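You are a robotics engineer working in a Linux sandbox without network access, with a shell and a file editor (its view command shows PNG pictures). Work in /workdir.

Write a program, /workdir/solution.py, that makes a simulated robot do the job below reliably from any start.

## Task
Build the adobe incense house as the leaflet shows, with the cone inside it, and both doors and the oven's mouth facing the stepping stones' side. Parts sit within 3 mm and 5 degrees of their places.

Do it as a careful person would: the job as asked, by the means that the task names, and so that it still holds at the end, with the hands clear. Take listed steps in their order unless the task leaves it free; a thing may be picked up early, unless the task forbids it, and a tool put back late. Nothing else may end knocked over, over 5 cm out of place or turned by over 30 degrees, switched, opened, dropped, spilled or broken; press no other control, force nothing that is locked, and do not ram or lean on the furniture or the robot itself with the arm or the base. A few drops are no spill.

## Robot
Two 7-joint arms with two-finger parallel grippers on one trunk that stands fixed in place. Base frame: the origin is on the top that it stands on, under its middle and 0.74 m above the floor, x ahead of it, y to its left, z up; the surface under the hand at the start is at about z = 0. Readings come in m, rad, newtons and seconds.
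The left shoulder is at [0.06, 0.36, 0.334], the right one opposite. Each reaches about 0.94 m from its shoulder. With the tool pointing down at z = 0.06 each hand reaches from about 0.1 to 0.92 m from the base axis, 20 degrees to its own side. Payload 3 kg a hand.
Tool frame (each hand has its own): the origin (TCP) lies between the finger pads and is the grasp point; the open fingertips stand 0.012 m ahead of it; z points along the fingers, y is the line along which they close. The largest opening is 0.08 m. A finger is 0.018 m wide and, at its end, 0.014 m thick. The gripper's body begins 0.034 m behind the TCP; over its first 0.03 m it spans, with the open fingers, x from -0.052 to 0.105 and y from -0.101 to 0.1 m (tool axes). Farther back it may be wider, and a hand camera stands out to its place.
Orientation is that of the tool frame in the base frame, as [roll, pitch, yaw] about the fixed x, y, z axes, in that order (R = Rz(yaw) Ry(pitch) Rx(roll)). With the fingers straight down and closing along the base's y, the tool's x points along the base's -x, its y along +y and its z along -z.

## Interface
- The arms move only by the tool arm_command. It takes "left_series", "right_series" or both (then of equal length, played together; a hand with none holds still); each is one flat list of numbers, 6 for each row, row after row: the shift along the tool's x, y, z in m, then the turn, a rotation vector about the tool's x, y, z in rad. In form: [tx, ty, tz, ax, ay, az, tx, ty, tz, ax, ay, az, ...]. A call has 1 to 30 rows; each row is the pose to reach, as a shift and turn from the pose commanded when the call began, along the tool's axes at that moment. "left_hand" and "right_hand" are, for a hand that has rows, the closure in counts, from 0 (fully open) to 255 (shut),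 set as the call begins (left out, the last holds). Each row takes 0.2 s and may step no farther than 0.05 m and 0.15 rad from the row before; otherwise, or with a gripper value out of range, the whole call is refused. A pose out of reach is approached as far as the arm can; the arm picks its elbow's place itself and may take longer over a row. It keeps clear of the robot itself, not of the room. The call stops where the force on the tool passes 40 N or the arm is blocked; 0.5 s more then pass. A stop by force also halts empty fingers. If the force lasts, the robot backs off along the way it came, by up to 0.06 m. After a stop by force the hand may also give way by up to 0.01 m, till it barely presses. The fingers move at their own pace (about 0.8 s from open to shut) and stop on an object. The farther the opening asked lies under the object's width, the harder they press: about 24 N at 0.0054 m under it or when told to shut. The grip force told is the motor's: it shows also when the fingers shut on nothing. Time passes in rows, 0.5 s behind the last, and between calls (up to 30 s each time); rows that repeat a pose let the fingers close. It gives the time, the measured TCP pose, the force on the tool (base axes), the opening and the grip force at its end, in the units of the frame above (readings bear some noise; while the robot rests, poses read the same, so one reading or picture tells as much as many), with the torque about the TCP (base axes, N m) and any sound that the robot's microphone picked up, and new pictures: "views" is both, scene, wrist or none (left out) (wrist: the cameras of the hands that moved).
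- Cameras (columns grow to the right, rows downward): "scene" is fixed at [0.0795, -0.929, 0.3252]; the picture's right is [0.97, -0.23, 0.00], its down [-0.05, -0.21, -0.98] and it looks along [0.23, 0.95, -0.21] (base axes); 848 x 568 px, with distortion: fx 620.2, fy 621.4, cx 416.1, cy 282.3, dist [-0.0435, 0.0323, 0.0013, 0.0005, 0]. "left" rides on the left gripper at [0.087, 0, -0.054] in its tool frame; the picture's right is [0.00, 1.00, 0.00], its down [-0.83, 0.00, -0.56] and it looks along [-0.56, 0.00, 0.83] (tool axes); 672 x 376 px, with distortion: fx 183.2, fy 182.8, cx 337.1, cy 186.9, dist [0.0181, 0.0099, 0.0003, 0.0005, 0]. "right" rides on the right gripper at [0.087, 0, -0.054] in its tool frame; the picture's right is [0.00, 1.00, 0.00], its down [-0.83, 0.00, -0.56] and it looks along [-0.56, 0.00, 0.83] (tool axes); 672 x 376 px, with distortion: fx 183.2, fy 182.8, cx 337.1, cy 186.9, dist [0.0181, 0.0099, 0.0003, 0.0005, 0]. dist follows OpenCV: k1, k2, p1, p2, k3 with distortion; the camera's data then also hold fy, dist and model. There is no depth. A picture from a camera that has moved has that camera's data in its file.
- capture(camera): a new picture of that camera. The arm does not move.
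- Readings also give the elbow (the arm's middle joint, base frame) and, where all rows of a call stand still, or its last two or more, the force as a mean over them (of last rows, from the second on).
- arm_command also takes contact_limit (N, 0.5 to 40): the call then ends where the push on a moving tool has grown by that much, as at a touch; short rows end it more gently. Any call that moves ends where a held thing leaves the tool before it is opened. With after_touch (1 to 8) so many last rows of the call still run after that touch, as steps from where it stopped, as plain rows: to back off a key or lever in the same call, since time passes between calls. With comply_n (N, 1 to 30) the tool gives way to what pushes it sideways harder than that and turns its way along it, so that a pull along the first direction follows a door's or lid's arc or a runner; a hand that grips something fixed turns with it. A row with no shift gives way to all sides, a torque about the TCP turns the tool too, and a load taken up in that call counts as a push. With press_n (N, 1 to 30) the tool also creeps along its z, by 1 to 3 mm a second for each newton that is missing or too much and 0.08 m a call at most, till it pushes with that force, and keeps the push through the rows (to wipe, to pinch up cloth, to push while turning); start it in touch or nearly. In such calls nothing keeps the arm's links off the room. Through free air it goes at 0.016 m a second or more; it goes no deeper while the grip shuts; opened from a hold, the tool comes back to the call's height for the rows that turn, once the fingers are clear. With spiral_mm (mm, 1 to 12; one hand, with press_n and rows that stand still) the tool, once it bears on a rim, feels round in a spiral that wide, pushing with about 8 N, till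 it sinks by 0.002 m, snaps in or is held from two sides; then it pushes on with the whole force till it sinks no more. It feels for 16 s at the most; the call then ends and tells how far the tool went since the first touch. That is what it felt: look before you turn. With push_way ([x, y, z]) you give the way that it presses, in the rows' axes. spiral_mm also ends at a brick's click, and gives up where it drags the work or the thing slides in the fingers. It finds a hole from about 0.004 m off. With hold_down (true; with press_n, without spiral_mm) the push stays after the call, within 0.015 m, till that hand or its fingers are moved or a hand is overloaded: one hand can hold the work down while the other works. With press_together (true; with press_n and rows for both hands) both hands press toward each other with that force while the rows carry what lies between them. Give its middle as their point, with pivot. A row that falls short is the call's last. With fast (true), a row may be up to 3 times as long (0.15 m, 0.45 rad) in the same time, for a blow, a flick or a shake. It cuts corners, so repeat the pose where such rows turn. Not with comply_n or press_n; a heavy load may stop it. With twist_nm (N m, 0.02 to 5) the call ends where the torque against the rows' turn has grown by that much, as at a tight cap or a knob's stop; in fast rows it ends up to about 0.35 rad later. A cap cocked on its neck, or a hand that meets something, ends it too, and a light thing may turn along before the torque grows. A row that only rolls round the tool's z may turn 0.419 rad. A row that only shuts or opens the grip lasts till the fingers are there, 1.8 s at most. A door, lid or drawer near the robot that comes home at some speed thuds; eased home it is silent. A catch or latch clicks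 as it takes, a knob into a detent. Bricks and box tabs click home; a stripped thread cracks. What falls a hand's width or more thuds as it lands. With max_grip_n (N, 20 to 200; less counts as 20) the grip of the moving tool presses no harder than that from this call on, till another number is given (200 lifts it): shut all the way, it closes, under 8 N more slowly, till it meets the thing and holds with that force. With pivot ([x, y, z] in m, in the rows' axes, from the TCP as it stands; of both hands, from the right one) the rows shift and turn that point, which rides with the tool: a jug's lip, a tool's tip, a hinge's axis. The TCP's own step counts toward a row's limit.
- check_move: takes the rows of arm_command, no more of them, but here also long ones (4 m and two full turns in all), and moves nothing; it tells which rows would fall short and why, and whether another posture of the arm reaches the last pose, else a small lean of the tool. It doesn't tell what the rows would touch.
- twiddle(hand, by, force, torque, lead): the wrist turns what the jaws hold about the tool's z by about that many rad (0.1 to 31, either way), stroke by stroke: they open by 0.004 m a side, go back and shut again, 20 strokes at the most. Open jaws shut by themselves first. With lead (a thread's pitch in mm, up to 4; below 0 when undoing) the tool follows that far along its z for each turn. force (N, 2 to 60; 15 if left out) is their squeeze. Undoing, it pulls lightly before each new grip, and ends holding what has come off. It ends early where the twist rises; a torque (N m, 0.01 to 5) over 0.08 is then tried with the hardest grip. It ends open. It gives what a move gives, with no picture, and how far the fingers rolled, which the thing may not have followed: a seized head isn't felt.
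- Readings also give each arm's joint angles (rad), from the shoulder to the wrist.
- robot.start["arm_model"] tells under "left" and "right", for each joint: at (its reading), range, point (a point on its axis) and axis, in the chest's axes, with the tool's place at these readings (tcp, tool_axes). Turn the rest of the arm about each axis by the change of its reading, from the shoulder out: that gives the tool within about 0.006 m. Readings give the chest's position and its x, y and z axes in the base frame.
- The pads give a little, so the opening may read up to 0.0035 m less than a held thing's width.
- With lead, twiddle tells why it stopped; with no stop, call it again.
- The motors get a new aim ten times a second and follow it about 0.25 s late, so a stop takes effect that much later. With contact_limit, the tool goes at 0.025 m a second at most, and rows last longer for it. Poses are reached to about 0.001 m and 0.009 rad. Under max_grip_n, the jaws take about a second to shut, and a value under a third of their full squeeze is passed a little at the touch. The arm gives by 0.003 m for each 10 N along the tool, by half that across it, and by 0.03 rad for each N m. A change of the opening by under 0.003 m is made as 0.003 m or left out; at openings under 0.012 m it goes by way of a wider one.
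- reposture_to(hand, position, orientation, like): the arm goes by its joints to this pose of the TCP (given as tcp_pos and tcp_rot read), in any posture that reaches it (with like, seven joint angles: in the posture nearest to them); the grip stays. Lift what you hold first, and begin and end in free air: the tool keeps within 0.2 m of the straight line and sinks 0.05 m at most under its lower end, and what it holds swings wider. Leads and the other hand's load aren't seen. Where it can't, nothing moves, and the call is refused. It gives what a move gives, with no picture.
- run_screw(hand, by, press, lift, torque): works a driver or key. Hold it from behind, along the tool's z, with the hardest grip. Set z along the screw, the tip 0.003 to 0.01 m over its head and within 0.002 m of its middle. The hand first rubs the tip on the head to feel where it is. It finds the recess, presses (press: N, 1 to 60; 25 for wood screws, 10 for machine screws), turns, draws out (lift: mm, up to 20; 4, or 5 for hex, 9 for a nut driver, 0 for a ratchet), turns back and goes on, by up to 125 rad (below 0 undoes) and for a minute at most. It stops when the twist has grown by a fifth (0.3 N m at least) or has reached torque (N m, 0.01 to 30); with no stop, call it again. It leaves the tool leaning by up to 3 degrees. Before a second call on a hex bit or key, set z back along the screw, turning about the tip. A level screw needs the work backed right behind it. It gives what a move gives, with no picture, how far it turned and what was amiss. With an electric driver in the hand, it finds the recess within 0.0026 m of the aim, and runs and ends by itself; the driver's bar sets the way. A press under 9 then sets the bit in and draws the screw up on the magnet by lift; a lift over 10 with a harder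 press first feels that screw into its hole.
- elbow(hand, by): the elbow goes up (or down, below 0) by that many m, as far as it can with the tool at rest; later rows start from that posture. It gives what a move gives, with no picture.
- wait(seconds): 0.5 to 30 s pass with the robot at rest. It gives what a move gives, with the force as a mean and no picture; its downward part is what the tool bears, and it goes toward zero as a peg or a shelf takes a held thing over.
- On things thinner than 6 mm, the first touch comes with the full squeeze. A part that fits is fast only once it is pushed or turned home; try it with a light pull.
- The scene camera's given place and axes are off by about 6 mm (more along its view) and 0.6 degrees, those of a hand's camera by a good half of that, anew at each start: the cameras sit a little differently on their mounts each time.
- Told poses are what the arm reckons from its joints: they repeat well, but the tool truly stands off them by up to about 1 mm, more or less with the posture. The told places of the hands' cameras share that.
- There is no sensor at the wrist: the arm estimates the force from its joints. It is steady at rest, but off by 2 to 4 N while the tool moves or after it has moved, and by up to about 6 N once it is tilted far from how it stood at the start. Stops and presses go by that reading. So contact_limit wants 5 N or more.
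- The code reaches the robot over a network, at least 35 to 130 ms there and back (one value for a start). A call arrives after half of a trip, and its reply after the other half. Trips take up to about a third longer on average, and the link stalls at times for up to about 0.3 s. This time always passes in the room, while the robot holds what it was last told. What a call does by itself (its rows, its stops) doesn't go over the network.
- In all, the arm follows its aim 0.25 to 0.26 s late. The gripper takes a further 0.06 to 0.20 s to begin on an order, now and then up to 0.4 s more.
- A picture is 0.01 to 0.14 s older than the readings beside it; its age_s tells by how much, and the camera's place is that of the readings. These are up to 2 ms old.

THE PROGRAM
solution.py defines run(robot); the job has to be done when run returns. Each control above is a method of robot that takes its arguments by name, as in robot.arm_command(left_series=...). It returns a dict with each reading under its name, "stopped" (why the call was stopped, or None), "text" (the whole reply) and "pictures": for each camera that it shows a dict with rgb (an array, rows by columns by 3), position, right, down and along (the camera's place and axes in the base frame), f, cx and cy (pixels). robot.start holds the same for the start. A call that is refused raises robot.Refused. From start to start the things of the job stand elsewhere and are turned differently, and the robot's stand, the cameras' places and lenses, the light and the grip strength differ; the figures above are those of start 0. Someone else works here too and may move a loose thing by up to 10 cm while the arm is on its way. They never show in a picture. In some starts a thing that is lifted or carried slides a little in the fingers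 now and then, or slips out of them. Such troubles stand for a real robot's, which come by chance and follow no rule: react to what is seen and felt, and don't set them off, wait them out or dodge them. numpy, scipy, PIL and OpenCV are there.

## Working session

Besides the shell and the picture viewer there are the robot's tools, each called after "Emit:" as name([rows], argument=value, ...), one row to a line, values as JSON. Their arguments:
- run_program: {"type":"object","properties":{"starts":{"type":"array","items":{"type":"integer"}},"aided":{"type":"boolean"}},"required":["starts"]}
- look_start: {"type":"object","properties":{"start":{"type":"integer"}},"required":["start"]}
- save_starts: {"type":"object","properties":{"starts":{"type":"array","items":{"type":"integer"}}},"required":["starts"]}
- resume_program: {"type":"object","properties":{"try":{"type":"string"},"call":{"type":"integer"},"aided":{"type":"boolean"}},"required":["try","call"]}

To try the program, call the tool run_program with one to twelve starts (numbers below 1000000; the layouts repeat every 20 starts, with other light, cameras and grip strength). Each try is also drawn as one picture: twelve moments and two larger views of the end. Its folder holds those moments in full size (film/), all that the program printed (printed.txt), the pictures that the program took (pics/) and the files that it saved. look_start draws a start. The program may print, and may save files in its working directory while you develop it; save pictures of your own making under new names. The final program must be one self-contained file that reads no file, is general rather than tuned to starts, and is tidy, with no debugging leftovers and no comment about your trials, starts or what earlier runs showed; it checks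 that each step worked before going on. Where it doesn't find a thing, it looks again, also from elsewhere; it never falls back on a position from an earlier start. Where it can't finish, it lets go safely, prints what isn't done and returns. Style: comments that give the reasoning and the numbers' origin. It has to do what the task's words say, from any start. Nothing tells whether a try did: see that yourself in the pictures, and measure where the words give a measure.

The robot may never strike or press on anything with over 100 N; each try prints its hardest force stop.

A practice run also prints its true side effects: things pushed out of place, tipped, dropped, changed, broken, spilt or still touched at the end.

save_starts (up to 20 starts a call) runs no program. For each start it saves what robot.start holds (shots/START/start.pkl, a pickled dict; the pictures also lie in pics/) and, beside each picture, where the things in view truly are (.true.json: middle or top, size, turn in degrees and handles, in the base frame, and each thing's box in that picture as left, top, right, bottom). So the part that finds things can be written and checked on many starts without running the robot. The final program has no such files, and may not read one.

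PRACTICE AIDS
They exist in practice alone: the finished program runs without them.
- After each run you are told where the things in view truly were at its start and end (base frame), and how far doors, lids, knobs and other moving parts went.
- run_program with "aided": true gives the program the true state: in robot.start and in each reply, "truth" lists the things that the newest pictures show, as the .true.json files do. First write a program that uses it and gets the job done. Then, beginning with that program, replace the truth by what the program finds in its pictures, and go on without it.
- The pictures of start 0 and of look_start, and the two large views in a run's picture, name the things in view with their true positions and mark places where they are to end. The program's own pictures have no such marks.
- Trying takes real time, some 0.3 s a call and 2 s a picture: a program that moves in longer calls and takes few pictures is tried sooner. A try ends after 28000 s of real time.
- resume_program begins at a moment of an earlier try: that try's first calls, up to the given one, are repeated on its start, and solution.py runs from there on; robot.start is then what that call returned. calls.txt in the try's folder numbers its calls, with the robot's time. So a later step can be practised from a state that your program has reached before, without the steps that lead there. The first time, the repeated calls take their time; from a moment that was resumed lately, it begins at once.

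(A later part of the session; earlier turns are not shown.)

```bash
cd /workdir && cat runs/015_start7/log.txt | cut -c1-200 | grep -v "trim\|posture"
```

```text
  calibrated left 1.00 [1.6 0.8 4.4 -0.2 0.1 0.0]
  calibrated right 1.00 [-0.6 0.7 3.2 0.3 0.0 -0.1]
  search leaflet 0.91 [538.8 -80.5 0.5 0.0 0.0 0.1]
  search leaflet 0.38 [400.6 -302.9 0.0 0.0 0.0 16.1]
  search plinth 1.00 [206.7 -44.9 -0.0 0.0 0.0 -5.7]
  search rack 0.96 [341.6 200.2 0.4 -0.0 -0.0 -67.9]
  search board 0.95 [174.0 -208.7 0.3 0.0 0.0 0.1]
  search barrel 0.85 [435.2 -470.4 -0.0 0.0 -0.0 -9.3]
  search roof 0.96 [416.3 -327.5 0.8 0.0 0.0 75.4]
  search room 0.82 [422.0 -225.0 0.6 -0.0 -0.0 -27.4]
  search cactus 0.83 [392.5 35.0 0.3 -0.0 -0.0 165.0]
  search oven 0.92 [362.2 -146.4 0.4 0.0 -0.0 6.2]
  search holder 0.99 [140.7 79.2 0.6 0.0 0.0 -0.0]
  search chimney 0.97 [362.6 -63.4 0.2 0.0 0.0 -2.7]
  search cone 0.98 [341.4 56.3 0.6 0.0 0.0 -0.3]
== incense holder 72.9 127.8
  plan holder right cost 2.4 [140.7 79.2 21.1 120.0 0.0 -0.0] [172.2 -27.4 27.5 114.3 0.0 -0.0] 7 3 0.18
     measure holder #18 | holder 56 1.00 [0.2 0.3 -0.1 0.0 0.0 0.0]
     feel [-0.2 0.5 -0.6 -0.0 -0.1 0.2] None [1.0, -0.3, 0.2] 0.052
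     measure holder #19 | holder 142 0.96 [0.0 -0.2 1.1 0.0 0.0 -0.0]
   grip holder 0.0311 20.9 [1.0, -0.4, -0.9]
     house incense holder #20 | plinth 464 1.00 [0.2 -0.1 0.1 -0.0 -0.0 0.1] | holder 67 1.00 [0.8 0.1 -0.5 0.0 -0.8 0.0]
     in hand [-1.2 0.1 0.7 -0.0 -0.8 0.0]
     feel [-0.0 0.7 0.3 0.1 -0.1 0.3] None [1.1, 0.2, 0.4] 0.0311
     house incense holder #21 | plinth 465 0.99 [-0.2 0.3 -0.0 0.1 0.0 -0.0] | holder 67 0.96 [0.2 0.1 -0.2 0.0 -0.5 0.0]
     in hand [-1.4 0.1 0.9 -0.0 -1.3 0.0]
      call 96 arm_command stopped in row 8 (right hand): the force on the tool changed by as much as was asked; the commanded pose now lies on the row's line, as far along as the tool got []
     feel [-0.3 -0.4 5.7 -0.3 0.1 -0.1] stopped in row 8 (right hand): the force on the tool changed by as much as was asked; the commanded pose now lies on the row's line, as far along as the tool go
   lowered incense holder: 4.7 mm left
     house incense holder #22 | plinth 477 0.99 [-0.1 -0.3 -0.1 -0.0 0.0 0.0] | holder 65 0.98 [1.7 0.1 -0.6 0.0 6.2 0.0]
     in hand [-3.0 0.3 1.5 -0.0 4.9 -0.0]
      call 102 arm_command stopped in row 5 (right hand): the force on the tool changed by as much as was asked; the commanded pose now lies on the row's line, as far along as the tool got []
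     feel [0.1 -0.2 6.1 0.1 0.1 -0.0] stopped in row 5 (right hand): the force on the tool changed by as much as was asked; the commanded pose now lies on the row's line, as far along as the tool got 
   lowered incense holder: 5.1 mm left
     house incense holder #23 | plinth 457 0.99 [0.1 0.0 0.2 -0.0 0.0 -0.0] | holder 64 0.97 [1.4 0.0 0.2 0.0 7.0 0.0]
     in hand [-4.3 0.3 1.5 -0.1 11.8 -0.0]
      call 109 arm_command stopped in row 4 (right hand): the force on the tool changed by as much as was asked; the commanded pose now lies on the row's line, as far along as the tool got []
     feel [-0.7 -0.3 7.0 0.3 0.0 -0.2] stopped in row 4 (right hand): the force on the tool changed by as much as was asked; the commanded pose now lies on the row's line, as far along as the tool got
   lowered incense holder: 6.0 mm left
     house incense holder #24 | plinth 433 0.98 [0.1 0.2 -0.2 0.1 -0.0 -0.0] | holder 61 1.00 [0.1 -0.0 0.4 -0.0 2.3 -0.0]
     in hand [-4.4 0.2 1.3 -0.1 14.2 -0.0]
      call 115 arm_command stopped in row 5 (right hand): the force on the tool changed by as much as was asked; the commanded pose now lies on the row's line, as far along as the tool got []
     feel [-0.3 1.1 6.6 -0.1 -0.0 -0.1] stopped in row 5 (right hand): the force on the tool changed by as much as was asked; the commanded pose now lies on the row's line, as far along as the tool go
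   lowered incense holder: 5.6 mm left
     house incense holder #25 | plinth 424 0.97 [0.2 -0.2 0.1 0.1 -0.0 -0.0] | holder 62 1.00 [-0.2 -0.1 0.2 -0.0 0.3 -0.0]
     in hand [-4.3 0.2 1.1 -0.0 14.4 -0.0]
     feel [-0.4 0.2 1.6 -0.1 0.2 0.1] None [0.6, 0.1, 4.2] 0.0311
   lowered incense holder: 0.6 mm left
     house incense holder #26 | plinth 479 1.00 [-0.0 -1.0 0.2 -0.2 -0.0 0.1] | holder 48 0.96 [0.5 -1.2 -0.7 0.7 0.2 0.0]
   seated incense holder: 0.8 mm 1.1 deg [0.0 0.9 -0.2 1.0 0.4 -0.2]
== incense cone 72.9 233.9
  plan cone right cost 4.4 [341.4 56.3 22.6 134.7 0.0 -0.0] [172.5 -27.7 37.2 129.5 0.1 -0.1] 7 4 0.18
     measure cone #27 | cone 22 1.00 [-0.4 -0.1 -0.0 0.0 0.0 -0.0]
     feel [0.4 -0.3 -0.4 0.0 -0.2 -0.2] None [0.9, -0.2, 1.0] 0.0342
     measure cone #28 | cone 67 1.00 [-0.2 0.3 -0.0 0.0 0.0 -0.0]
   grip cone 0.0139 21.0 [1.6, -0.5, 1.0]
     house incense cone #29 | plinth 471 1.00 [-0.0 0.3 -0.2 -0.1 0.0 0.1] | cone 25 1.00 [0.5 -0.0 0.1 0.0 -0.5 0.0]
     guides incense cone  | holder 47 1.00 [-0.0 -0.3 -0.0 0.0 -0.0 -0.0]
     in hand [-0.6 -0.0 -0.3 -0.0 -0.5 -0.0]
     feel [0.4 -0.9 -0.1 0.0 -0.2 0.1] None [-0.1, 0.2, 0.1] 0.0139
     house incense cone #30 | plinth 470 0.99 [-0.2 -0.3 -0.1 -0.0 0.1 -0.0] | cone 26 0.96 [0.2 -0.0 -0.4 0.0 -0.4 0.0]
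     guides incense cone  | holder 25 0.76 [0.0 -0.1 -0.0 0.0 0.0 -0.0]
     in hand [-0.7 -0.0 0.1 -0.0 -1.0 -0.0]
      call 158 arm_command stopped in row 10 (right hand): the force on the tool changed by as much as was asked; the commanded pose now lies on the row's line, as far along as the tool got []
     feel [0.3 0.3 1.3 0.0 0.2 -0.1] stopped in row 10 (right hand): the force on the tool changed by as much as was asked; the commanded pose now lies on the row's line, as far along as the tool got 
   lowered incense cone: 0.3 mm left
     house incense cone #31 | plinth 471 1.00 [0.3 0.2 0.1 -0.0 -0.1 0.0] | cone 19 0.89 [0.3 -0.3 -0.5 0.2 0.0 -0.0]
     guides incense cone  | holder 27 0.96 [0.1 0.0 -0.0 0.0 0.0 -0.0]
   seated incense cone: 0.6 mm 0.5 deg [0.4 0.5 -0.2 0.5 0.1 -0.0]
== door wall 72.9 292.0
  heading door wall 392 [301.1 183.5 9.7 -0.0 -0.0 -67.9]
  plan door wall right cost 3.0 [301.1 183.5 58.7 112.1 -0.0 -0.0] [169.3 -61.2 57.0 174.5 0.0 0.0] 8 4 0.18
     measure door wall #32 | door wall 169 0.93 [-0.9 0.4 -0.3 0.0 -0.0 -0.1]
     feel [0.8 0.1 0.5 -0.2 0.1 -0.2] None [1.8, 0.2, 0.7] 0.0209
     measure door wall #33 | door wall 302 0.95 [0.1 0.0 0.0 0.0 -0.0 -0.0]
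   grip door wall 0.0099 21.3 [1.1, -1.2, -0.9]
     house door wall #34 | plinth 335 1.00 [-0.2 0.2 0.1 0.1 -0.0 -0.1] | door wall 138 0.98 [0.1 -0.2 0.3 0.1 -0.1 -0.1]
     in hand [0.2 -0.2 -0.5 -0.1 -0.1 0.1]
     feel [0.5 0.2 0.0 0.4 0.1 -0.1] None [2.2, 0.3, 0.0] 0.0099
     house door wall #35 | plinth 378 0.99 [0.1 -0.1 -0.2 0.1 -0.0 0.1] | door wall 139 0.99 [-0.0 0.0 -0.1 -0.0 0.2 -0.0]
     in hand [0.3 -0.1 -0.4 -0.0 0.1 0.1]
      call 195 arm_command stopped in row 8 (right hand): the force on the tool changed by as much as was asked; the commanded pose now lies on the row's line, as far along as the tool got []
     feel [-0.7 0.0 0.9 0.2 -0.0 -0.1] stopped in row 8 (right hand): the force on the tool changed by as much as was asked; the commanded pose now lies on the row's line, as far along as the tool got
   lowered door wall: -0.1 mm left
     house door wall #36 | plinth 361 0.99 [-0.3 0.0 0.1 -0.1 0.1 -0.1] | door wall 155 0.99 [-0.2 -0.0 0.0 -0.1 -0.3 0.0]
   seated door wall: 0.6 mm 0.4 deg [-0.4 -0.2 -0.2 0.0 -0.3 0.3]
== plain wall 72.9 349.8
  plan plain wall right cost 0.5 [341.6 200.2 58.4 112.1 -0.0 -0.0] [175.3 4.6 57.1 174.4 0.0 -0.0] 8 4 0.18
     measure plain wall #37 | plain wall 157 0.93 [-0.7 0.5 -0.1 0.0 -0.0 -0.1]
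     feel [0.6 -0.3 -0.8 -0.3 0.2 0.2] None [1.6, -1.8, -1.4] 0.022
     measure plain wall #38 | plain wall 292 0.96 [0.3 0.0 0.2 0.0 -0.0 0.0]
   grip plain wall 0.0099 21.4 [2.2, -1.1, 0.7]
     house plain wall #39 | plinth 353 0.95 [0.6 -0.0 -0.1 0.0 -0.0 0.2] | plain wall 138 0.96 [0.3 -0.0 0.1 -0.3 0.3 -0.0]
     in hand [-0.5 -0.0 -0.4 0.3 0.3 0.0]
     feel [-0.2 -0.2 -0.3 0.1 0.3 0.1] None [1.3, -0.9, -0.7] 0.0099
     house plain wall #40 | plinth 417 0.93 [-0.3 -0.2 0.2 -0.1 0.1 -0.0] | plain wall 139 0.97 [-0.1 -0.0 -0.3 -0.2 0.2 -0.0]
     in hand [-0.5 -0.1 -0.1 0.4 0.5 0.0]
     feel [0.2 0.3 0.6 0.1 0.0 -0.2] None [1.0, -1.3, -0.3] 0.0099
   lowered plain wall: -0.4 mm left
     house plain wall #41 | plinth 411 0.93 [-0.0 0.2 -0.1 0.1 0.1 0.0] | plain wall 147 0.99 [-0.4 0.1 -0.0 -0.0 -0.2 -0.2]
   seated plain wall: 0.6 mm 0.3 deg [-0.1 0.4 -0.5 0.2 -0.2 -0.1]
== left wall 72.9 406.1
   check: left 17/17 [121.7 -23.5 57.3 -95.4 -0.1 -0.2] the arm would meet the robot's body short by 0.006 m and 0.0 rad
  plan short wall right cost 4.1 [395.9 183.4 58.4 112.1 -0.0 -0.0] [121.7 -23.5 57.3 84.6 0.1 0.2] 8 5 0.18
     measure short wall #42 | short wall 72 0.97 [-0.2 0.5 -0.1 -0.0 0.0 -0.0]
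     neighbour plinth 383 0.41
     feel [-0.4 0.3 0.6 0.0 0.3 0.1] None [2.0, 0.1, 0.7] 0.022
     measure short wall #43 | short wall 164 0.97 [-0.2 -0.0 -0.2 -0.0 -0.0 0.0]
   grip short wall 0.0099 21.1 [2.5, -0.4, -0.8]
   check: right 8/8 [121.7 -23.3 57.8 84.6 0.1 0.2] the arm would meet the robot's body short by 0.004 m and 0.0 rad
   check: right 9/9 [121.7 -23.3 57.8 84.6 0.1 0.2] the arm would meet the robot's body short by 0.004 m and 0.0 rad
   check: right 7/7 [121.7 -23.3 57.8 84.6 0.1 0.2] the arm would meet the robot's body short by 0.004 m and 0.0 rad
   check: right 9/9 [121.7 -23.3 57.8 84.6 0.1 0.2] the arm would meet the robot's body short by 0.004 m and 0.0 rad
     house left wall #44 | plinth 441 0.80 [-0.1 0.2 0.5 0.1 0.2 -0.1] | short wall 89 1.00 [0.7 -0.1 -0.1 0.1 -0.3 -0.0]
     guides left wall  | door wall 95 0.89 [-0.1 0.2 -0.0 -0.0 -0.0 -0.1] | plain wall 131 0.87 [0.3 -0.1 0.0 -0.0 0.0 0.2]
     in hand [-0.6 -0.1 0.5 -0.1 -0.3 0.0]
     feel [0.4 0.5 0.2 0.0 -0.0 0.3] None [2.3, -1.3, -1.2] 0.0099
     house left wall #45 | plinth 438 0.84 [0.1 0.2 -0.2 -0.0 0.0 0.0] | short wall 88 1.00 [0.5 -0.0 -0.4 -0.0 -0.3 0.0]
     guides left wall  | door wall 89 0.89 [-0.0 0.1 -0.0 -0.0 0.0 -0.1] | plain wall 134 0.97 [0.1 -0.0 -0.0 -0.0 0.0 0.0]
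     in hand [-1.0 -0.1 1.0 -0.1 -0.6 0.0]
      call 271 arm_command stopped in row 22 (right hand): the force on the tool changed by as much as was asked; the commanded pose now lies on the row's line, as far along as the tool got []
     feel [-0.1 -0.2 5.3 0.0 0.1 -0.3] stopped in row 22 (right hand): the force on the tool changed by as much as was asked; the commanded pose now lies on the row's line, as far along as the tool go
   lowered left wall: 4.3 mm left
     house left wall #46 | plinth 449 0.75 [0.3 -0.9 -0.1 -0.4 -0.2 -0.0] | short wall 39 0.97 [-0.2 0.0 0.2 -0.0 0.3 0.0]
     guides left wall  | door wall 72 0.93 [0.1 0.0 -0.0 -0.0 0.0 -0.1] | plain wall 208 0.87 [0.2 -0.3 0.0 -0.0 -0.0 -1.1]
     in hand [-0.8 -0.1 0.8 -0.1 -0.3 -0.0]
     feel [-0.1 -0.3 2.8 0.1 0.3 0.3] None [2.0, -0.8, -1.7] 0.0099
   lowered left wall: 1.8 mm left
     house left wall #47 | plinth 450 0.90 [-0.2 0.7 0.1 0.1 0.0 -0.1] | short wall 46 0.93 [-0.2 0.0 0.2 -0.0 0.0 0.2]
     guides left wall  | door wall 71 0.96 [0.1 -0.1 0.0 -0.0 0.0 0.0] | plain wall 168 0.90 [0.1 0.1 -0.0 -0.0 0.0 -0.2]
   seated left wall: 2.4 mm 0.6 deg [-1.6 -0.4 1.9 -0.3 0.4 0.4]
== right wall 72.9 480.7
  plan short wall right cost 1.7 [368.8 250.1 58.4 112.1 -0.0 -0.0] [223.3 -32.9 57.3 84.4 -0.1 0.2] 8 5 0.18
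     measure short wall #48 | short wall 72 0.96 [-0.4 0.5 -0.2 -0.0 0.0 0.3]
     feel [-0.5 0.4 0.1 -0.1 0.1 0.2] None [1.5, -0.7, 0.1] 0.022
     measure short wall #49 | short wall 162 0.96 [-0.3 -0.0 -0.2 -0.0 0.0 -0.3]
   grip short wall 0.0099 21.1 [1.8, -0.7, 0.3]
     house right wall #50 | plinth 501 0.90 [-0.2 -0.3 -0.3 0.1 0.1 0.2] | short wall 92 0.97 [0.8 -0.0 -0.4 0.1 0.3 -0.0]
     guides right wall  | door wall 171 0.86 [0.1 -0.1 0.0 -0.0 -0.0 0.3] | plain wall 54 0.98 [-0.0 0.2 0.0 -0.0 0.0 -0.1]
     in hand [-0.5 -0.0 0.7 -0.1 0.3 0.0]
     feel [-0.3 0.4 0.3 -0.4 0.3 0.1] None [1.7, -0.9, -1.0] 0.0099
     house right wall #51 | plinth 530 0.91 [0.2 -0.1 0.1 0.1 -0.1 -0.0] | short wall 89 1.00 [0.2 0.0 -0.1 0.0 0.3 0.0]
     guides right wall  | door wall 184 0.89 [0.1 -0.0 0.0 -0.0 0.0 0.1] | plain wall 55 1.00 [-0.0 0.1 0.0 -0.0 -0.0 -0.1]
     in hand [-0.8 -0.0 0.8 -0.1 0.6 -0.0]
     feel [-0.1 0.4 0.3 0.2 0.4 -0.0] None [2.0, 2.3, 0.1] 0.0099
   lowered right wall: -0.7 mm left
     house right wall #52 | plinth 610 0.90 [0.1 0.0 -0.3 -0.0 -0.1 -0.1] | short wall 42 1.00 [0.3 0.4 -0.5 -0.2 -0.1 -0.4]
     guides right wall  | door wall 231 0.90 [-0.0 -0.2 -0.0 -0.0 0.0 -0.3] | plain wall 54 0.98 [0.1 0.0 0.0 -0.0 0.0 -0.1]
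   seated right wall: 1.0 mm 0.5 deg [0.4 -0.1 -0.9 -0.5 -0.5 179.8]
== left beam 72.9 540.7
  plan beam left cost 2.8 [223.0 -208.6 27.3 0.1 -0.0 0.0] [142.2 -74.8 67.1 -95.5 -0.0 -0.1] 8 4 0.18
     measure beam #53 | beam 92 0.98 [-0.1 -0.1 -0.2 -0.0 0.0 -0.2]
     feel [-0.3 -0.1 0.3 0.1 -0.2 0.3] None [-1.0, -2.4, 1.1] 0.02
     measure beam #54 | beam 250 0.99 [0.1 0.3 0.5 0.0 -0.0 0.0]
   grip beam 0.0094 21.1 [-0.8, -2.7, 1.2]
     house left beam #55 | plinth 578 0.85 [0.3 0.1 0.5 0.1 -0.0 -0.0] | beam 139 0.97 [0.0 -0.1 0.3 -0.0 0.4 -0.3]
     guides left beam  | door wall 96 0.83 [-0.0 0.0 -0.0 -0.0 0.0 -0.1] | plain wall 191 0.92 [-0.1 -0.0 -0.0 0.0 -0.0 0.1]
     in hand [-0.4 -0.1 -0.5 0.0 0.4 0.3]
     feel [-0.3 -0.1 -0.4 -0.0 -0.1 -0.0] None [-0.4, -0.3, 0.9] 0.0094
     house left beam #56 | plinth 633 0.81 [-0.1 -0.1 0.0 0.0 -0.0 -0.0] | beam 139 0.91 [-0.1 0.0 0.1 0.0 1.0 -0.1]
     guides left beam  | door wall 113 0.86 [-0.1 -0.0 -0.0 -0.0 0.0 -0.1] | plain wall 190 0.94 [0.0 -0.0 0.0 -0.0 0.0 -0.0]
     in hand [-0.3 -0.0 -0.6 0.0 1.5 0.4]
     feel [-0.1 0.2 0.9 -0.2 0.0 -0.1] None [-1.6, 2.1, 1.3] 0.0094
   lowered left beam: -0.1 mm left
     house left beam #57 | plinth 650 0.77 [0.1 0.2 -0.1 -0.1 0.1 0.1] | beam 90 0.99 [-0.2 -0.3 -0.2 0.0 -0.2 0.2]
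     guides left beam  | door wall 112 0.81 [-0.0 -0.0 -0.0 -0.0 0.0 0.0] | plain wall 224 0.95 [-0.8 0.0 -0.0 0.0 -0.0 0.2]
   seated left beam: 0.6 mm 0.2 deg [0.3 0.4 -0.3 0.3 -0.0 180.0]
== right beam 602.3 540.7
  plan beam left cost 2.3 [223.1 -246.6 27.3 -179.9 0.0 -0.0] [203.1 17.8 67.5 -95.4 -0.1 -0.2] 8 4 0.18
     measure beam #58 | beam 55 0.95 [-0.6 0.8 -0.0 -0.0 -0.0 -0.3]
     feel [-0.3 -0.3 -0.2 -0.1 -0.3 -0.0] None [-1.1, -0.2, 0.8] 0.0203
     measure beam #59 | beam 102 0.95 [-1.7 -0.3 -0.0 0.0 -0.0 0.2]
   grip beam 0.0094 20.9 [0.8, -0.3, 0.0]
     house right beam #60 | plinth 393 0.85 [-0.4 -0.8 -0.3 -0.0 -0.0 -0.0] | beam 27 0.67 [-0.1 -0.1 -0.1 -0.0 -0.0 -0.1]
     guides right beam  | door wall 8 0.88 [0.0 0.0 -0.0 -0.0 0.0 0.0] | plain wall 127 0.89 [0.0 -0.0 -0.0 -0.0 -0.0 -0.0]
     in hand [0.5 -0.1 0.8 0.0 -0.0 0.1]
     feel [0.5 0.1 0.4 0.2 0.3 -0.1] None [0.8, -0.9, 0.5] 0.0094
     house right beam #61 | plinth 386 0.86 [0.3 -0.1 -0.1 -0.1 -0.1 -0.0] | beam 28 0.68 [-1.4 -0.1 -1.4 -0.0 -0.9 -0.1]
     guides right beam  | door wall 14 0.93 [0.0 0.0 -0.0 -0.0 0.0 0.1] | plain wall 116 0.86 [0.0 0.1 -0.0 -0.0 -0.0 0.0]
     in hand [1.9 -0.1 2.2 0.0 -0.9 0.2]
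     feel [0.6 -0.3 0.5 0.1 -0.1 -0.1] None [0.2, -0.6, 1.2] 0.0094
   lowered right beam: -0.5 mm left
     house right beam #62 | plinth 383 0.86 [0.2 -0.4 -0.3 0.1 0.2 -0.0] | beam 40 0.80 [-0.2 -0.1 0.2 -0.0 0.2 -0.1]
     guides right beam  | door wall 16 1.00 [-0.0 0.0 -0.0 -0.0 0.0 0.0] | plain wall 121 0.82 [0.2 0.1 -0.0 -0.0 -0.0 0.2]
   seated right beam: 0.2 mm 0.3 deg [0.1 -0.2 -0.1 -0.1 0.2 0.0]
== middle beam 665.6 540.7
  plan beam right cost 12.7 [228.7 -170.6 30.3 0.1 -45.0 0.0] [178.0 24.8 70.1 84.7 -44.9 0.4] 5 4 0.18
     measure beam #63 | beam 56 0.96 [0.5 0.5 -0.1 0.0 -0.0 -0.1]
     feel [-0.0 -0.2 0.1 -0.2 0.2 -0.2] None [1.0, 0.2, 0.0] 0.02
     measure beam #64 | beam 176 0.95 [0.4 -0.3 -0.2 -0.0 -0.0 0.0]
   grip beam 0.009 21.0 [0.8, -0.2, 0.6]
     house middle beam #65 | plinth 590 0.93 [0.3 1.5 -0.6 -0.0 0.1 0.1] | beam 106 0.92 [-0.1 0.0 0.1 0.0 -0.3 0.3]
     guides middle beam  | door wall 60 0.82 [-0.0 -0.1 0.0 0.0 -0.0 0.0] | plain wall 120 0.96 [-0.2 -0.1 0.0 -0.0 -0.0 0.2]
     in hand [-0.4 0.0 -0.1 0.2 -0.3 -0.2]
     feel [0.4 0.6 0.4 0.6 0.1 0.3] None [0.9, -1.7, -1.6] 0.009
     house middle beam #66 | plinth 637 0.92 [-0.2 -0.3 -0.2 -0.1 -0.0 -0.1] | beam 111 0.88 [-1.3 -0.1 0.6 -0.0 2.1 -0.1]
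     guides middle beam  | door wall 64 0.81 [0.0 0.0 0.0 -0.0 0.0 0.0] | plain wall 128 0.97 [-0.1 -0.0 -0.0 -0.0 -0.0 -0.0]
     in hand [0.9 -0.1 0.3 0.2 1.8 -0.1]
     feel [-0.2 0.1 1.2 0.6 -0.2 0.5] None [0.9, -2.0, 2.5] 0.009
   lowered middle beam: 0.2 mm left
     house middle beam #67 | plinth 635 0.93 [0.0 0.1 0.0 0.1 -0.2 0.1] | beam 71 0.86 [1.7 0.3 -0.1 -0.0 -0.4 -0.2]
     guides middle beam  | door wall 71 0.94 [0.0 -0.0 0.0 -0.0 0.0 0.0] | plain wall 134 0.95 [0.1 -0.1 0.0 -0.0 0.0 -0.1]
   seated middle beam: 1.8 mm 0.6 deg [1.7 0.4 0.4 0.6 -0.0 -0.0]
== flat roof 665.6 720.4
  heading roof 29 [416.1 -327.4 1.1 0.0 0.0 75.5]
  plan roof right cost 3.6 [411.6 -344.8 23.6 75.5 -0.0 0.0] [155.3 -26.9 85.6 -5.5 -0.1 0.1] 4 5 0.18
     measure roof #68 | roof 101 0.95 [0.7 -0.0 -0.1 -0.0 0.0 -0.3]
     feel [0.2 -0.3 0.3 0.2 0.0 -0.2] None [-0.4, -1.2, 1.4] 0.034
     measure roof #69 | roof 202 0.95 [-0.1 -0.1 0.5 0.0 -0.0 0.1]
   grip roof 0.0175 21.4 [-0.2, -1.1, 1.3]
     house flat roof #70 | plinth 390 0.81 [0.8 -0.1 0.5 -0.2 -0.1 -0.0] | roof 89 0.97 [-0.2 0.0 0.2 0.1 0.1 -0.1]
     guides flat roof  | door wall 42 0.83 [-0.0 -0.1 0.0 0.0 0.0 0.1] | short wall 61 0.31 [0.0 0.2 -0.0 -0.0 -0.0 -0.0] | plain wall 44 0.95 [-0.1 0.0 -0.0 -0.0 -0.0 -0.1] | short wall 0 0.00 [0.0 0
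     in hand [-0.0 0.0 -0.4 -0.1 0.1 0.1]
     feel [0.2 -0.4 -0.2 0.3 -0.1 -0.2] None [2.1, -0.8, -0.9] 0.0175
     house flat roof #71 | plinth 365 0.74 [-0.6 0.1 0.5 0.1 -0.1 0.0] | roof 83 0.93 [0.1 0.0 -0.0 0.0 0.1 -0.1]
     guides flat roof  | door wall 57 1.00 [0.3 0.1 0.0 -0.0 0.0 -0.1] | short wall 81 0.84 [0.4 1.1 -0.0 -0.0 0.0 0.0] | plain wall 57 0.98 [0.5 -0.1 0.0 -0.0 0.0 0.2] | short wall 0 0.00 [0.0 0.0 0.
     in hand [-0.2 0.1 -0.4 -0.2 0.2 0.2]
      call 456 arm_command stopped in row 12 (right hand): the force on the tool changed by as much as was asked; the commanded pose now lies on the row's line, as far along as the tool got []
     feel [-0.0 0.4 1.7 0.0 -0.2 0.1] stopped in row 12 (right hand): the force on the tool changed by as much as was asked; the commanded pose now lies on the row's line, as far along as the tool got
   lowered flat roof: 0.7 mm left
     house flat roof #72 | plinth 354 0.89 [-0.3 -0.1 0.5 0.0 -0.1 -0.1] | roof 59 0.97 [-0.1 -0.4 -0.5 -0.3 -0.6 -0.0]
     guides flat roof  | door wall 50 0.94 [0.2 0.1 0.0 -0.0 0.0 0.0] | short wall 65 0.89 [-0.0 0.3 -0.0 -0.0 -0.0 -0.1] | plain wall 54 0.96 [0.1 -0.0 0.0 -0.0 0.0 -0.0] | short wall 13 1.00 [-0.0 -
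   seated flat roof: 0.5 mm 0.4 deg [-0.2 0.1 -0.3 -0.2 -0.4 0.1]
== upper room 665.6 774.2
  heading room 74 [421.9 -225.1 0.8 -0.0 -0.0 -27.4]
  plan room right cost 1.6 [421.9 -225.1 34.3 152.6 -0.0 0.0] [154.4 -26.9 104.3 174.4 -0.1 -0.1] 5 5 0.18
     measure room #73 | room 70 1.00 [-0.4 0.1 0.0 -0.0 -0.0 0.7]
     feel [-0.2 0.8 0.2 0.0 0.0 0.3] None [1.2, -2.0, -0.5] 0.0554
     measure room #74 | room 164 0.95 [0.3 0.1 1.1 -0.0 0.0 -0.2]
   grip room 0.0355 20.8 [2.0, -0.6, -1.2]
     house upper room #75 | plinth 405 0.93 [-0.2 0.1 -0.5 0.0 0.0 0.0] | room 78 0.99 [-0.1 -0.1 -0.0 0.0 -0.1 0.1]
     guides upper room  | roof 45 0.93 [-0.2 0.1 0.0 0.0 -0.0 0.2]
     in hand [-0.0 -0.1 -0.1 -0.0 -0.1 -0.1]
     feel [-0.2 0.2 0.3 -0.0 0.1 -0.1] None [1.0, -1.7, -0.9] 0.0355
     house upper room #76 | plinth 453 0.95 [-0.2 0.2 0.3 -0.0 -0.0 -0.1] | room 76 0.95 [-0.4 -0.0 -0.1 -0.0 -0.4 -0.0]
     guides upper room  | roof 46 1.00 [-0.4 0.0 0.0 0.0 -0.0 0.1]
     in hand [0.3 -0.1 -0.0 -0.0 -0.6 -0.1]
      call 492 arm_command stopped in row 14 (right hand): the force on the tool changed by as much as was asked; the commanded pose now lies on the row's line, as far along as the tool got []
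     feel [0.5 0.5 2.3 0.0 -0.1 0.1] stopped in row 14 (right hand): the force on the tool changed by as much as was asked; the commanded pose now lies on the row's line, as far along as the tool got 
   lowered upper room: 1.3 mm left
     house upper room #77 | plinth 416 0.95 [0.3 -0.3 -0.4 0.1 0.1 0.0] | room 82 0.95 [0.3 -0.3 -0.1 -0.4 -0.1 0.2]
     guides upper room  | roof 39 0.97 [-0.0 0.0 -0.0 -0.0 0.0 0.1]
   seated upper room: 1.7 mm 0.6 deg [-0.5 0.6 1.4 -0.5 -0.2 0.2]
== chimney pot 665.6 828.3
  plan chimney left cost 0.9 [362.6 -63.4 19.2 -137.7 -0.0 -0.0] [199.0 -27.2 89.3 -155.5 -0.1 -0.2] 7 4 0.18
     measure chimney #78 | chimney 47 0.98 [-0.3 -0.3 -0.1 0.0 0.0 0.0]
     feel [-0.4 0.3 0.2 0.1 0.3 -0.1] None [0.4, 1.0, -2.1] 0.0423
     measure chimney #79 | chimney 131 0.90 [0.5 0.2 0.7 -0.0 0.0 -0.0]
   grip chimney 0.0212 20.9 [-0.4, 0.3, -1.2]
     house chimney pot #80 | plinth 514 0.94 [-0.2 -0.0 0.5 -0.0 -0.1 -0.1] | chimney 55 0.87 [-0.3 0.1 0.6 -0.0 -1.1 0.0]
     guides chimney pot  | roof 30 1.00 [-0.0 -0.4 0.0 0.0 0.0 -0.0]
     in hand [0.5 0.1 -0.6 0.0 -1.1 -0.0]
     feel [0.2 0.4 -0.3 0.2 -0.1 0.1] None [-0.2, 1.6, -0.9] 0.0212
     house chimney pot #81 | plinth 497 0.94 [-0.1 0.1 0.0 -0.0 0.1 -0.0] | chimney 55 0.93 [-0.3 0.0 0.2 -0.1 -0.1 -0.0]
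     guides chimney pot  | roof 8 0.62 [0.0 -0.2 0.0 -0.0 -0.0 -0.1]
     in hand [0.8 0.1 -0.7 0.1 -1.2 -0.0]
      call 529 arm_command stopped in row 11 (left hand): the force on the tool changed by as much as was asked; the commanded pose now lies on the row's line, as far along as the tool got []
     feel [0.1 -0.3 2.4 -0.3 -0.0 0.1] stopped in row 11 (left hand): the force on the tool changed by as much as was asked; the commanded pose now lies on the row's line, as far along as the tool got
   lowered chimney pot: 1.4 mm left
     house chimney pot #82 | plinth 525 0.94 [0.2 0.1 -0.0 0.0 -0.0 0.0] | chimney 65 0.98 [-0.2 -0.0 -0.1 -0.5 0.6 0.0]
     guides chimney pot  | roof 21 1.00 [-0.0 -0.2 0.0 -0.0 -0.0 0.0]
   seated chimney pot: 1.7 mm 0.8 deg [-1.2 -0.7 1.2 -0.5 0.6 -15.4]
== dome oven 885.5 828.3
  heading oven 228 [361.9 -146.4 0.6 0.0 0.0 -167.6]
  look plan oven left cost 3.5 [360.0 -144.4 31.3 -77.6 0.0 0.0]
     measure oven #83 | oven 61 0.93 [0.1 0.4 0.0 0.0 0.0 -0.0]
     feel [-0.2 -0.6 -0.4 -0.0 -0.2 0.0] None [-1.2, -0.3, 0.3] 0.0797
     measure oven #84 | oven 103 0.78 [-0.1 0.2 0.6 -0.0 0.0 -0.0]
  heading oven 446 [361.8 -146.3 0.7 0.0 0.0 -167.9]
     measure oven #84 | oven 103 0.81 [0.0 0.7 0.6 -0.0 0.0 -0.3]
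  plan oven left cost 5.7 [361.9 -147.1 23.8 -168.1 -12.0 -0.0] [269.8 -82.1 30.4 -5.5 -12.0 0.2] 7 5 0.18
     measure oven #85 | oven 52 1.00 [0.4 -0.5 0.0 0.0 0.0 -0.0]
     feel [-0.6 0.3 -0.1 0.0 -0.0 0.1] None [-0.5, -0.1, -1.8] 0.0617
     measure oven #86 | oven 148 0.88 [-0.0 -0.1 0.5 0.0 -0.0 -0.0]
   grip oven 0.0412 20.4 [-0.6, 0.0, -1.6]
     house dome oven #87 | plinth 509 0.90 [-0.4 -0.2 -0.1 -0.1 0.2 -0.1] | oven 73 0.95 [0.6 0.0 -0.3 0.0 -0.3 0.1]
     in hand [-0.2 -0.0 -0.4 0.0 -0.3 -0.1]
     feel [-0.8 0.2 0.6 -0.0 0.1 -0.1] None [0.2, 0.6, -1.4] 0.0412
     house dome oven #88 | plinth 425 0.69 [0.1 0.4 0.2 0.1 0.0 -0.0] | oven 63 0.95 [-0.1 0.0 0.3 -0.0 0.0 -0.1]
     in hand [0.0 0.0 -0.7 -0.0 -0.3 -0.0]
      call 580 arm_command stopped in row 10 (left hand): the force on the tool changed by as much as was asked; the commanded pose now lies on the row's line, as far along as the tool got []
     feel [0.5 -0.5 1.5 -0.1 -0.1 0.2] stopped in row 10 (left hand): the force on the tool changed by as much as was asked; the commanded pose now lies on the row's line, as far along as the tool got
   lowered dome oven: 0.5 mm left
     house dome oven #89 | plinth 526 0.78 [-0.2 -0.6 -0.2 -0.2 0.1 0.0] | oven 46 0.98 [-0.2 -0.3 -0.4 -0.1 0.1 -0.1]
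   seated dome oven: 0.6 mm 0.5 deg [0.4 -0.2 0.3 0.4 0.1 -0.3]
== cactus 981.8 828.3
  heading cactus 24 [392.2 34.6 0.5 0.0 -0.0 -14.6]
  plan cactus right cost 0.7 [392.2 34.6 54.5 165.4 -0.0 -0.0] [277.8 -19.1 61.0 174.3 0.3 -0.0] 7 3 0.18
     measure cactus #90 | cactus 68 0.93 [-0.6 -0.1 -0.0 0.0 0.0 -4.5]
     feel [0.2 -0.6 -0.6 0.3 0.0 0.0] None [2.0, -1.8, -0.5] 0.0326
     measure cactus #91 | cactus 147 0.98 [0.2 -0.1 0.2 0.0 0.0 -2.3]
   grip cactus 0.0113 21.4 [2.3, -0.9, -0.3]
     house cactus #92 | plinth 245 0.91 [-0.3 0.4 -0.3 -0.0 -0.0 0.0] | cactus 57 0.89 [0.1 -0.0 0.2 -0.0 0.1 -0.0]
     in hand [0.0 -0.0 0.0 0.0 0.1 0.0]
     feel [-0.1 -0.1 0.1 0.3 -0.1 -0.1] None [1.5, -1.3, 0.2] 0.0113
     house cactus #93 | plinth 240 0.97 [0.4 0.1 0.5 0.0 -0.1 -0.0] | cactus 55 0.95 [0.0 -0.0 0.0 0.0 -0.1 0.0]
     in hand [-0.0 -0.1 -0.0 0.0 -0.1 -0.0]
      call 613 arm_command stopped in row 9 (right hand): the force on the tool changed by as much as was asked; the commanded pose now lies on the row's line, as far along as the tool got []
     feel [-0.0 0.2 1.1 -0.2 0.1 0.4] stopped in row 9 (right hand): the force on the tool changed by as much as was asked; the commanded pose now lies on the row's line, as far along as the tool got 
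   lowered cactus: 0.1 mm left
     house cactus #94 | plinth 281 0.96 [-0.3 -0.3 -0.6 0.1 -0.0 0.0] | cactus 55 0.80 [0.6 -0.4 -0.1 0.2 -0.5 0.3]
   seated cactus: 1.0 mm 0.6 deg [1.1 -0.2 0.5 -0.4 -0.4 0.0]
```

```bash
cd /workdir && grep -l "other arm" -r runs/01[12]* | head; grep -h "check:" runs/015*/log.txt | sed 's/.*\] //; s/short by.*//' | sort | uniq -c; cat dev/x2.py; ls runs/012_start0; for s in 3 4; do echo "#### $s"; grep -n "TROUBLE\|DOUBT\|^==\|  plan\|seated\|not where\|short \[\|would meet\|slipped" runs/015_start$s/log.txt | cut -c1-190; done
```

```text
runs/011_start0/solution.py
runs/011_start1/solution.py
runs/011_start1/checks.pkl
runs/012_start0/solution.py
runs/012_start0/checks.pkl
runs/012_start1/solution.py
runs/012_start1/checks.pkl
runs/012_start2/solution.py
runs/012_start2/checks.pkl
runs/012_start4/solution.py
      2 joint 4, 7 at its end (1 is at the shoulder) 
     35 the arm would meet the robot's body 

def _run(robot):
    b = Builder(robot); b.park_at_start(); out = []
    key = round(robot.start["left_tcp_pos"][1], 2)
    P = {0.22: ((0.186, 0.329), -14, 0.023), 0.43: ((0.073, -0.242), 30, 0.025), 0.02: ((0.071, 0.219), -30, 0.023),
         0.46: ((0.057, -0.13), 0, 0.055), 0.40: ((0.116, 0.039), 0, 0.023), 0.47: ((0.150, -0.249), 30, 0.03)}[key]
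    (x, y), d, z = P; u = np.array([np.cos(d * DEG), np.sin(d * DEG)]); t0 = time.time()
    for a in b.arms:
        def chk(tag, rows):
            r = robot.check_move(**a.series(rows)); out.append((a.hand, tag, rows, r.get(a.hand + " hand would fall short")))
        for h, p in itertools.product(range(-150, 151, 30), (-45, -30, 0, 22)):
            Q = [np.array([x, y]) + u * s for s in np.r_[0.17, 0.14, 0.12, np.arange(0.1, -0.0151, -0.005)]]
            hh = a.easiest_heading(np.array([x, y]) + u * 0.05) + h * DEG
            first = stance(*Q[0], z, hh, p * DEG); top = raised(first, 0.18)
            rows = [a.stance + (top - a.stance) * k / 3 for k in (1, 2, 3)] + [stance(*q, z, hh, p * DEG) for q in Q]
            chk(("spot", x, y, h, p), rows)
        if key == 0.40:
            for xx, yy, s in itertools.product((0.25, 0.4), (-0.1, 0.1), (1, -1)):
                first = stance(xx, yy, 0.04, a.easiest_heading(np.array([xx, yy]))); top = raised(first, 0.2)
                chk(("turn", xx, yy, 0, s), [a.stance + (top - a.stance) * k / 3 for k in (1, 2, 3)] + [first + [0, 0, 0, s * k * 8 * DEG, 0, 0] for k in range(26)])
    print("checks", len(out), time.time() - t0)
    pickle.dump(out, open("checks.pkl", "wb"))
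calls.txt
checks.pkl
film
film.png
pics
printed.txt
rec.pkl
solution.py
#### 3
20:== incense holder 73.0 129.0
21:  plan holder right cost 3.4 [124.9 151.1 21.2 117.8 -0.0 -0.0] [197.0 -57.8 27.5 115.9 0.0 -0.0] 8 4 0.18
39:   seated incense holder: 0.3 mm 0.6 deg [0.2 -0.2 -0.2 0.0 -0.7 -90.2]
41:== incense cone 73.0 203.3
42:  plan cone right cost 4.0 [311.5 276.3 22.2 120.4 0.0 0.0] [197.6 -57.7 37.0 116.0 0.1 -0.0] 8 5 0.18
62:   seated incense cone: 0.8 mm 0.1 deg [0.0 -0.7 -0.4 0.1 -0.1 -90.2]
64:== door wall 73.0 255.9
66:  plan door wall left cost 2.9 [382.4 112.6 58.9 62.0 -0.0 0.0] [230.1 -60.1 56.9 -93.9 -0.0 0.0] 6 5 0.18
84:   seated door wall: 1.4 mm 0.7 deg [-0.1 0.1 1.4 -0.3 0.5 0.2]
86:== plain wall 311.5 255.9
87:  plan plain wall left cost 0.6 [421.1 91.9 58.8 -118.0 0.0 -0.0] [164.3 -55.3 57.0 -94.2 -0.1 -0.1] 6 4 0.18
105:   seated plain wall: 1.1 mm 0.5 deg [0.2 -0.8 0.5 -0.5 -0.5 180.0]
107:== left wall 361.8 255.9
108:  plan short wall left cost 0.9 [443.0 39.5 58.8 -118.0 0.0 -0.0] [193.2 -108.7 56.4 -184.2 -0.4 -0.1] 6 4 0.18
130:   seated left wall: 0.3 mm 0.2 deg [0.4 0.1 -0.0 0.0 -0.2 -0.2]
132:== right wall 418.6 255.9
133:  plan short wall left cost 3.0 [476.8 103.1 58.8 -118.0 0.0 -0.0] [201.3 -7.2 56.7 -184.0 -0.0 -0.3] 6 4 0.18
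178:TROUBLE right wall: the plinth is not where it was seen; looking again
219:   seated right wall: 1.8 mm 0.5 deg [-1.1 0.4 -1.4 0.3 0.4 -179.6]
221:== left beam 579.4 518.1
222:  plan beam left cost 3.1 [275.2 -221.6 27.6 -181.6 -0.0 -0.0] [244.2 -86.8 67.2 -183.9 -0.2 0.1] 8 3 0.18
231:TROUBLE left beam: the plinth is not where it was seen; looking again
250:   seated left beam: 1.3 mm 0.4 deg [0.2 -0.9 0.9 0.3 0.3 -0.1]
252:== right beam 687.1 646.2
253:  plan beam left cost 3.3 [274.0 -259.8 27.7 -181.5 -0.0 -0.0] [248.8 -35.5 66.5 -183.7 -0.1 -0.2] 8 4 0.18
261:TROUBLE right beam: the plinth is not where it was seen; looking again
270:TROUBLE right beam: the plinth is not where it was seen; looking again
275:TROUBLE right beam: the plinth is not where it was seen; looking again
293:   seated right beam: 0.8 mm 0.5 deg [0.8 -0.1 -0.3 0.6 0.0 -179.7]
295:== middle beam 893.8 854.1
303:  plan beam left cost 6.0 [272.8 -297.5 27.6 -181.5 -0.0 -0.0] [424.1 341.4 13.0 -154.1 0.0 0.0] 8 7 0.18
330:  plan beam left cost 8.6 [380.3 319.8 16.1 25.9 -12.0 0.0] [360.0 440.0 16.2 25.9 -12.0 0.0] 4 3 0.18
357:  plan beam left cost 7.4 [360.2 440.7 16.0 25.5 -12.0 0.0] [400.0 320.0 16.2 25.9 -12.0 0.0] 4 3 0.18
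379:TROUBLE middle beam: no arm can bring the middle beam to its place; looking again
389:  plan beam left cost 7.9 [399.3 320.0 14.6 26.4 -0.0 -0.0] [420.0 440.0 14.5 26.1 0.0 0.0] 4 3 0.18
415:  plan beam left cost 4.7 [418.8 439.2 14.5 25.6 -0.0 0.0] [420.0 300.0 14.5 26.1 0.0 0.0] 4 3 0.18
440:  plan beam left cost 6.2 [419.2 299.8 14.4 26.0 -0.0 0.0] [400.0 440.0 14.5 26.1 0.0 0.0] 5 3 0.18
444:TROUBLE middle beam: the beam is not where it was seen; looking again
448:  not where it was: beam
458:  plan beam left cost 7.5 [408.2 372.3 14.3 -151.4 0.0 0.0] [440.0 280.0 14.5 -154.0 0.0 0.0] 4 3 0.18
486:  plan beam left cost 5.6 [440.9 280.8 14.4 26.2 0.0 -0.0] [440.0 440.0 14.5 26.0 0.0 0.0] 5 4 0.18
513:  plan beam left cost 4.8 [439.6 439.7 14.5 25.9 0.0 0.0] [440.0 300.0 14.5 26.0 0.0 0.0] 4 3 0.18
534:TROUBLE middle beam: no arm can bring the middle beam to its place; looking again
545:  plan beam left cost 6.8 [438.6 299.1 14.6 26.0 -0.0 0.0] [380.0 440.0 14.5 26.1 0.0 0.0] 5 4 0.18
571:  plan beam left cost 6.7 [379.5 419.8 16.1 25.9 -12.0 0.0] [420.0 300.0 16.2 26.1 -12.0 0.0] 4 3 0.18
595:  plan beam left cost 6.2 [420.1 300.3 14.4 26.1 -0.0 0.0] [400.0 440.0 14.5 26.1 0.0 0.0] 5 3 0.18
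615:TROUBLE middle beam: no arm can bring the middle beam to its place; looking again
#### 4
20:== incense holder 69.1 124.6
21:  plan holder right cost 1.8 [329.4 -68.8 20.7 132.7 -0.0 0.0] [217.6 63.1 27.2 128.3 -0.0 0.0] 6 4 0.18
38:   seated incense holder: 0.5 mm 0.4 deg [-0.3 -0.0 -0.4 -0.4 -0.2 89.7]
40:== incense cone 69.1 197.2
41:  plan cone left cost 2.7 [429.0 348.7 22.1 -59.7 0.0 0.0] [217.3 63.6 37.0 -66.6 0.0 -0.1] 4 5 0.18
61:   seated incense cone: 0.6 mm 0.3 deg [-0.3 0.1 -0.5 -0.4 -0.0 89.9]
63:== door wall 244.9 197.2
65:  plan door wall right cost 0.2 [336.5 168.6 58.4 91.8 -0.0 -0.0] [185.1 66.7 56.8 83.3 0.0 -0.1] 8 4 0.18
81:   seated door wall: 0.5 mm 0.6 deg [0.4 -0.0 0.4 -0.2 -0.5 -0.4]
83:== plain wall 244.9 293.3
84:  plan plain wall right cost 0.2 [379.9 169.8 58.5 91.8 0.0 -0.0] [250.2 59.8 56.6 83.5 -0.0 -0.0] 8 4 0.18
103:   seated plain wall: 0.6 mm 0.6 deg [0.4 0.7 -0.4 0.6 -0.2 0.1]
105:== left wall 244.9 345.3
106:  plan short wall right cost 1.4 [425.0 135.1 58.5 91.8 0.0 -0.0] [223.6 113.7 56.6 173.4 -0.0 0.1] 7 4 0.18
127:   seated left wall: 0.9 mm 0.5 deg [-0.7 -0.2 -0.7 0.2 0.4 -0.1]
129:== right wall 244.9 410.4
130:  plan short wall left cost 1.2 [422.8 207.1 58.5 -88.2 -0.0 0.0] [212.3 12.4 57.2 -6.8 0.1 -0.1] 5 4 0.18
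152:   seated right wall: 1.2 mm 0.5 deg [0.7 0.3 -1.1 -0.0 -0.4 -0.2]
154:== left beam 469.6 410.4
155:  plan beam left cost 3.8 [218.3 -190.8 27.2 -196.2 0.0 -0.0] [269.6 82.5 67.5 -186.8 -0.3 -0.1] 8 4 0.18
177:   seated left beam: 0.5 mm 0.2 deg [-0.0 -0.3 -0.4 0.1 -0.2 -0.0]
179:== right beam 526.1 410.4
180:  plan beam left cost 4.6 [209.9 -228.0 28.9 -196.2 12.0 -0.0] [266.0 31.2 69.0 -186.7 11.9 -0.0] 8 4 0.18
202:   seated right beam: 1.0 mm 0.5 deg [-0.3 -1.0 -0.1 -0.2 -0.4 0.2]
204:== middle beam 583.0 410.4
205:  plan beam left cost 9.7 [201.1 -265.0 30.0 -196.2 24.0 -0.0] [270.8 56.6 70.1 -186.5 23.8 -0.1] 8 5 0.18
224:   seated middle beam: 0.5 mm 0.4 deg [-0.1 -0.3 -0.4 0.1 0.0 -0.4]
226:== flat roof 635.5 410.4
228:  plan roof right cost 1.7 [351.3 25.7 23.2 149.2 0.0 0.0] [220.8 80.9 86.9 83.2 0.1 -0.2] 7 3 0.18
247:   seated flat roof: 0.9 mm 0.3 deg [0.1 0.9 -0.2 0.1 -0.2 -0.2]
249:== upper room 635.5 685.8
257:  plan room right cost 8.1 [175.1 191.0 27.1 -41.0 -12.0 -0.0] [220.4 80.8 97.0 -6.8 -11.7 0.0] 8 3 0.18
280:   seated upper room: 2.3 mm 1.5 deg [-0.2 1.8 0.4 -1.4 -0.5 0.1]
282:== chimney pot 635.5 784.0
283:  plan chimney right cost 2.2 [117.5 187.1 20.9 88.2 12.0 0.0] [219.7 35.0 90.9 98.3 12.0 -0.3] 8 4 0.18
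285:TROUBLE chimney pot: the chimney is not where it was seen; looking again
289:  not where it was: chimney
291:   check: right 18/20 [120.1 240.7 21.9 105.4 24.0 -0.0] the arm would meet the robot's body short by 0.009 m and 0.0 rad
292:   check: right 17/19 [120.1 240.7 21.9 135.4 24.0 -0.0] the arm would meet the robot's body short by 0.011 m and 0.0 rad
293:   check: right 17/19 [120.1 240.7 21.9 90.4 24.0 -0.0] the arm would meet the robot's body short by 0.014 m and 0.0 rad
295:   check: left 13/16 [130.5 202.9 110.0 -254.6 24.0 -0.0] the arm would meet the robot's body short by 0.057 m and 0.0 rad
296:   check: left 12/15 [120.3 201.5 110.0 -269.6 24.0 -0.0] the arm would meet the robot's body short by 0.062 m and 0.0 rad
304:   check: right 18/20 [120.1 240.7 21.9 105.4 24.0 -0.0] the arm would meet the robot's body short by 0.009 m and 0.0 rad
305:   check: right 17/19 [120.1 240.7 21.9 135.4 24.0 -0.0] the arm would meet the robot's body short by 0.011 m and 0.0 rad
306:   check: right 17/19 [120.1 240.7 21.9 90.4 24.0 -0.0] the arm would meet the robot's body short by 0.014 m and 0.0 rad
308:   check: left 13/16 [130.5 202.9 110.0 -254.6 24.0 -0.0] the arm would meet the robot's body short by 0.057 m and 0.0 rad
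309:   check: left 12/15 [120.3 201.5 110.0 -269.6 24.0 -0.0] the arm would meet the robot's body short by 0.062 m and 0.0 rad
310:TROUBLE chimney pot: no arm can take the chimney where it stands; looking again
313:   check: right 18/20 [120.2 240.7 22.1 105.0 24.0 -0.0] the arm would meet the robot's body short by 0.006 m and 0.0 rad
314:   check: right 16/19 [120.2 201.5 110.0 90.0 24.0 -0.0] the arm would meet the robot's body short by 0.009 m and 0.0 rad
315:   check: left 13/16 [130.3 202.9 110.0 -255.0 24.0 -0.0] the arm would meet the robot's body short by 0.051 m and 0.0 rad
316:   check: left 12/15 [120.2 201.5 110.0 -270.0 24.0 -0.0] the arm would meet the robot's body short by 0.057 m and 0.0 rad
324:   check: right 18/20 [120.2 240.7 22.1 105.0 24.0 -0.0] the arm would meet the robot's body short by 0.006 m and 0.0 rad
325:   check: right 16/19 [120.2 201.5 110.0 90.0 24.0 -0.0] the arm would meet the robot's body short by 0.009 m and 0.0 rad
326:   check: left 13/16 [130.3 202.9 110.0 -255.0 24.0 -0.0] the arm would meet the robot's body short by 0.051 m and 0.0 rad
327:   check: left 12/15 [120.2 201.5 110.0 -270.0 24.0 -0.0] the arm would meet the robot's body short by 0.057 m and 0.0 rad
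328:TROUBLE chimney pot: no arm can take the chimney where it stands; looking again
331:   check: right 18/19 [120.0 240.6 34.2 104.7 24.0 -0.0] the arm would meet the robot's body short by 0.007 m and 0.0 rad
332:   check: right 16/19 [119.8 201.5 110.0 89.7 24.0 -0.0] the arm would meet the robot's body short by 0.021 m and 0.0 rad
333:   check: left 12/15 [129.9 202.8 110.0 -255.3 24.0 -0.0] the arm would meet the robot's body short by 0.04 m and 0.0 rad
334:   check: left 12/15 [119.8 201.5 110.0 -270.3 24.0 -0.0] the arm would meet the robot's body short by 0.062 m and 0.0 rad
342:   check: right 18/19 [120.0 240.6 34.2 104.7 24.0 -0.0] the arm would meet the robot's body short by 0.007 m and 0.0 rad
343:   check: right 16/19 [119.8 201.5 110.0 89.7 24.0 -0.0] the arm would meet the robot's body short by 0.021 m and 0.0 rad
344:   check: left 12/15 [129.9 202.8 110.0 -255.3 24.0 -0.0] the arm would meet the robot's body short by 0.04 m and 0.0 rad
345:   check: left 12/15 [119.8 201.5 110.0 -270.3 24.0 -0.0] the arm would meet the robot's body short by 0.062 m and 0.0 rad
346:TROUBLE chimney pot: no arm can take the chimney where it stands; looking again
```

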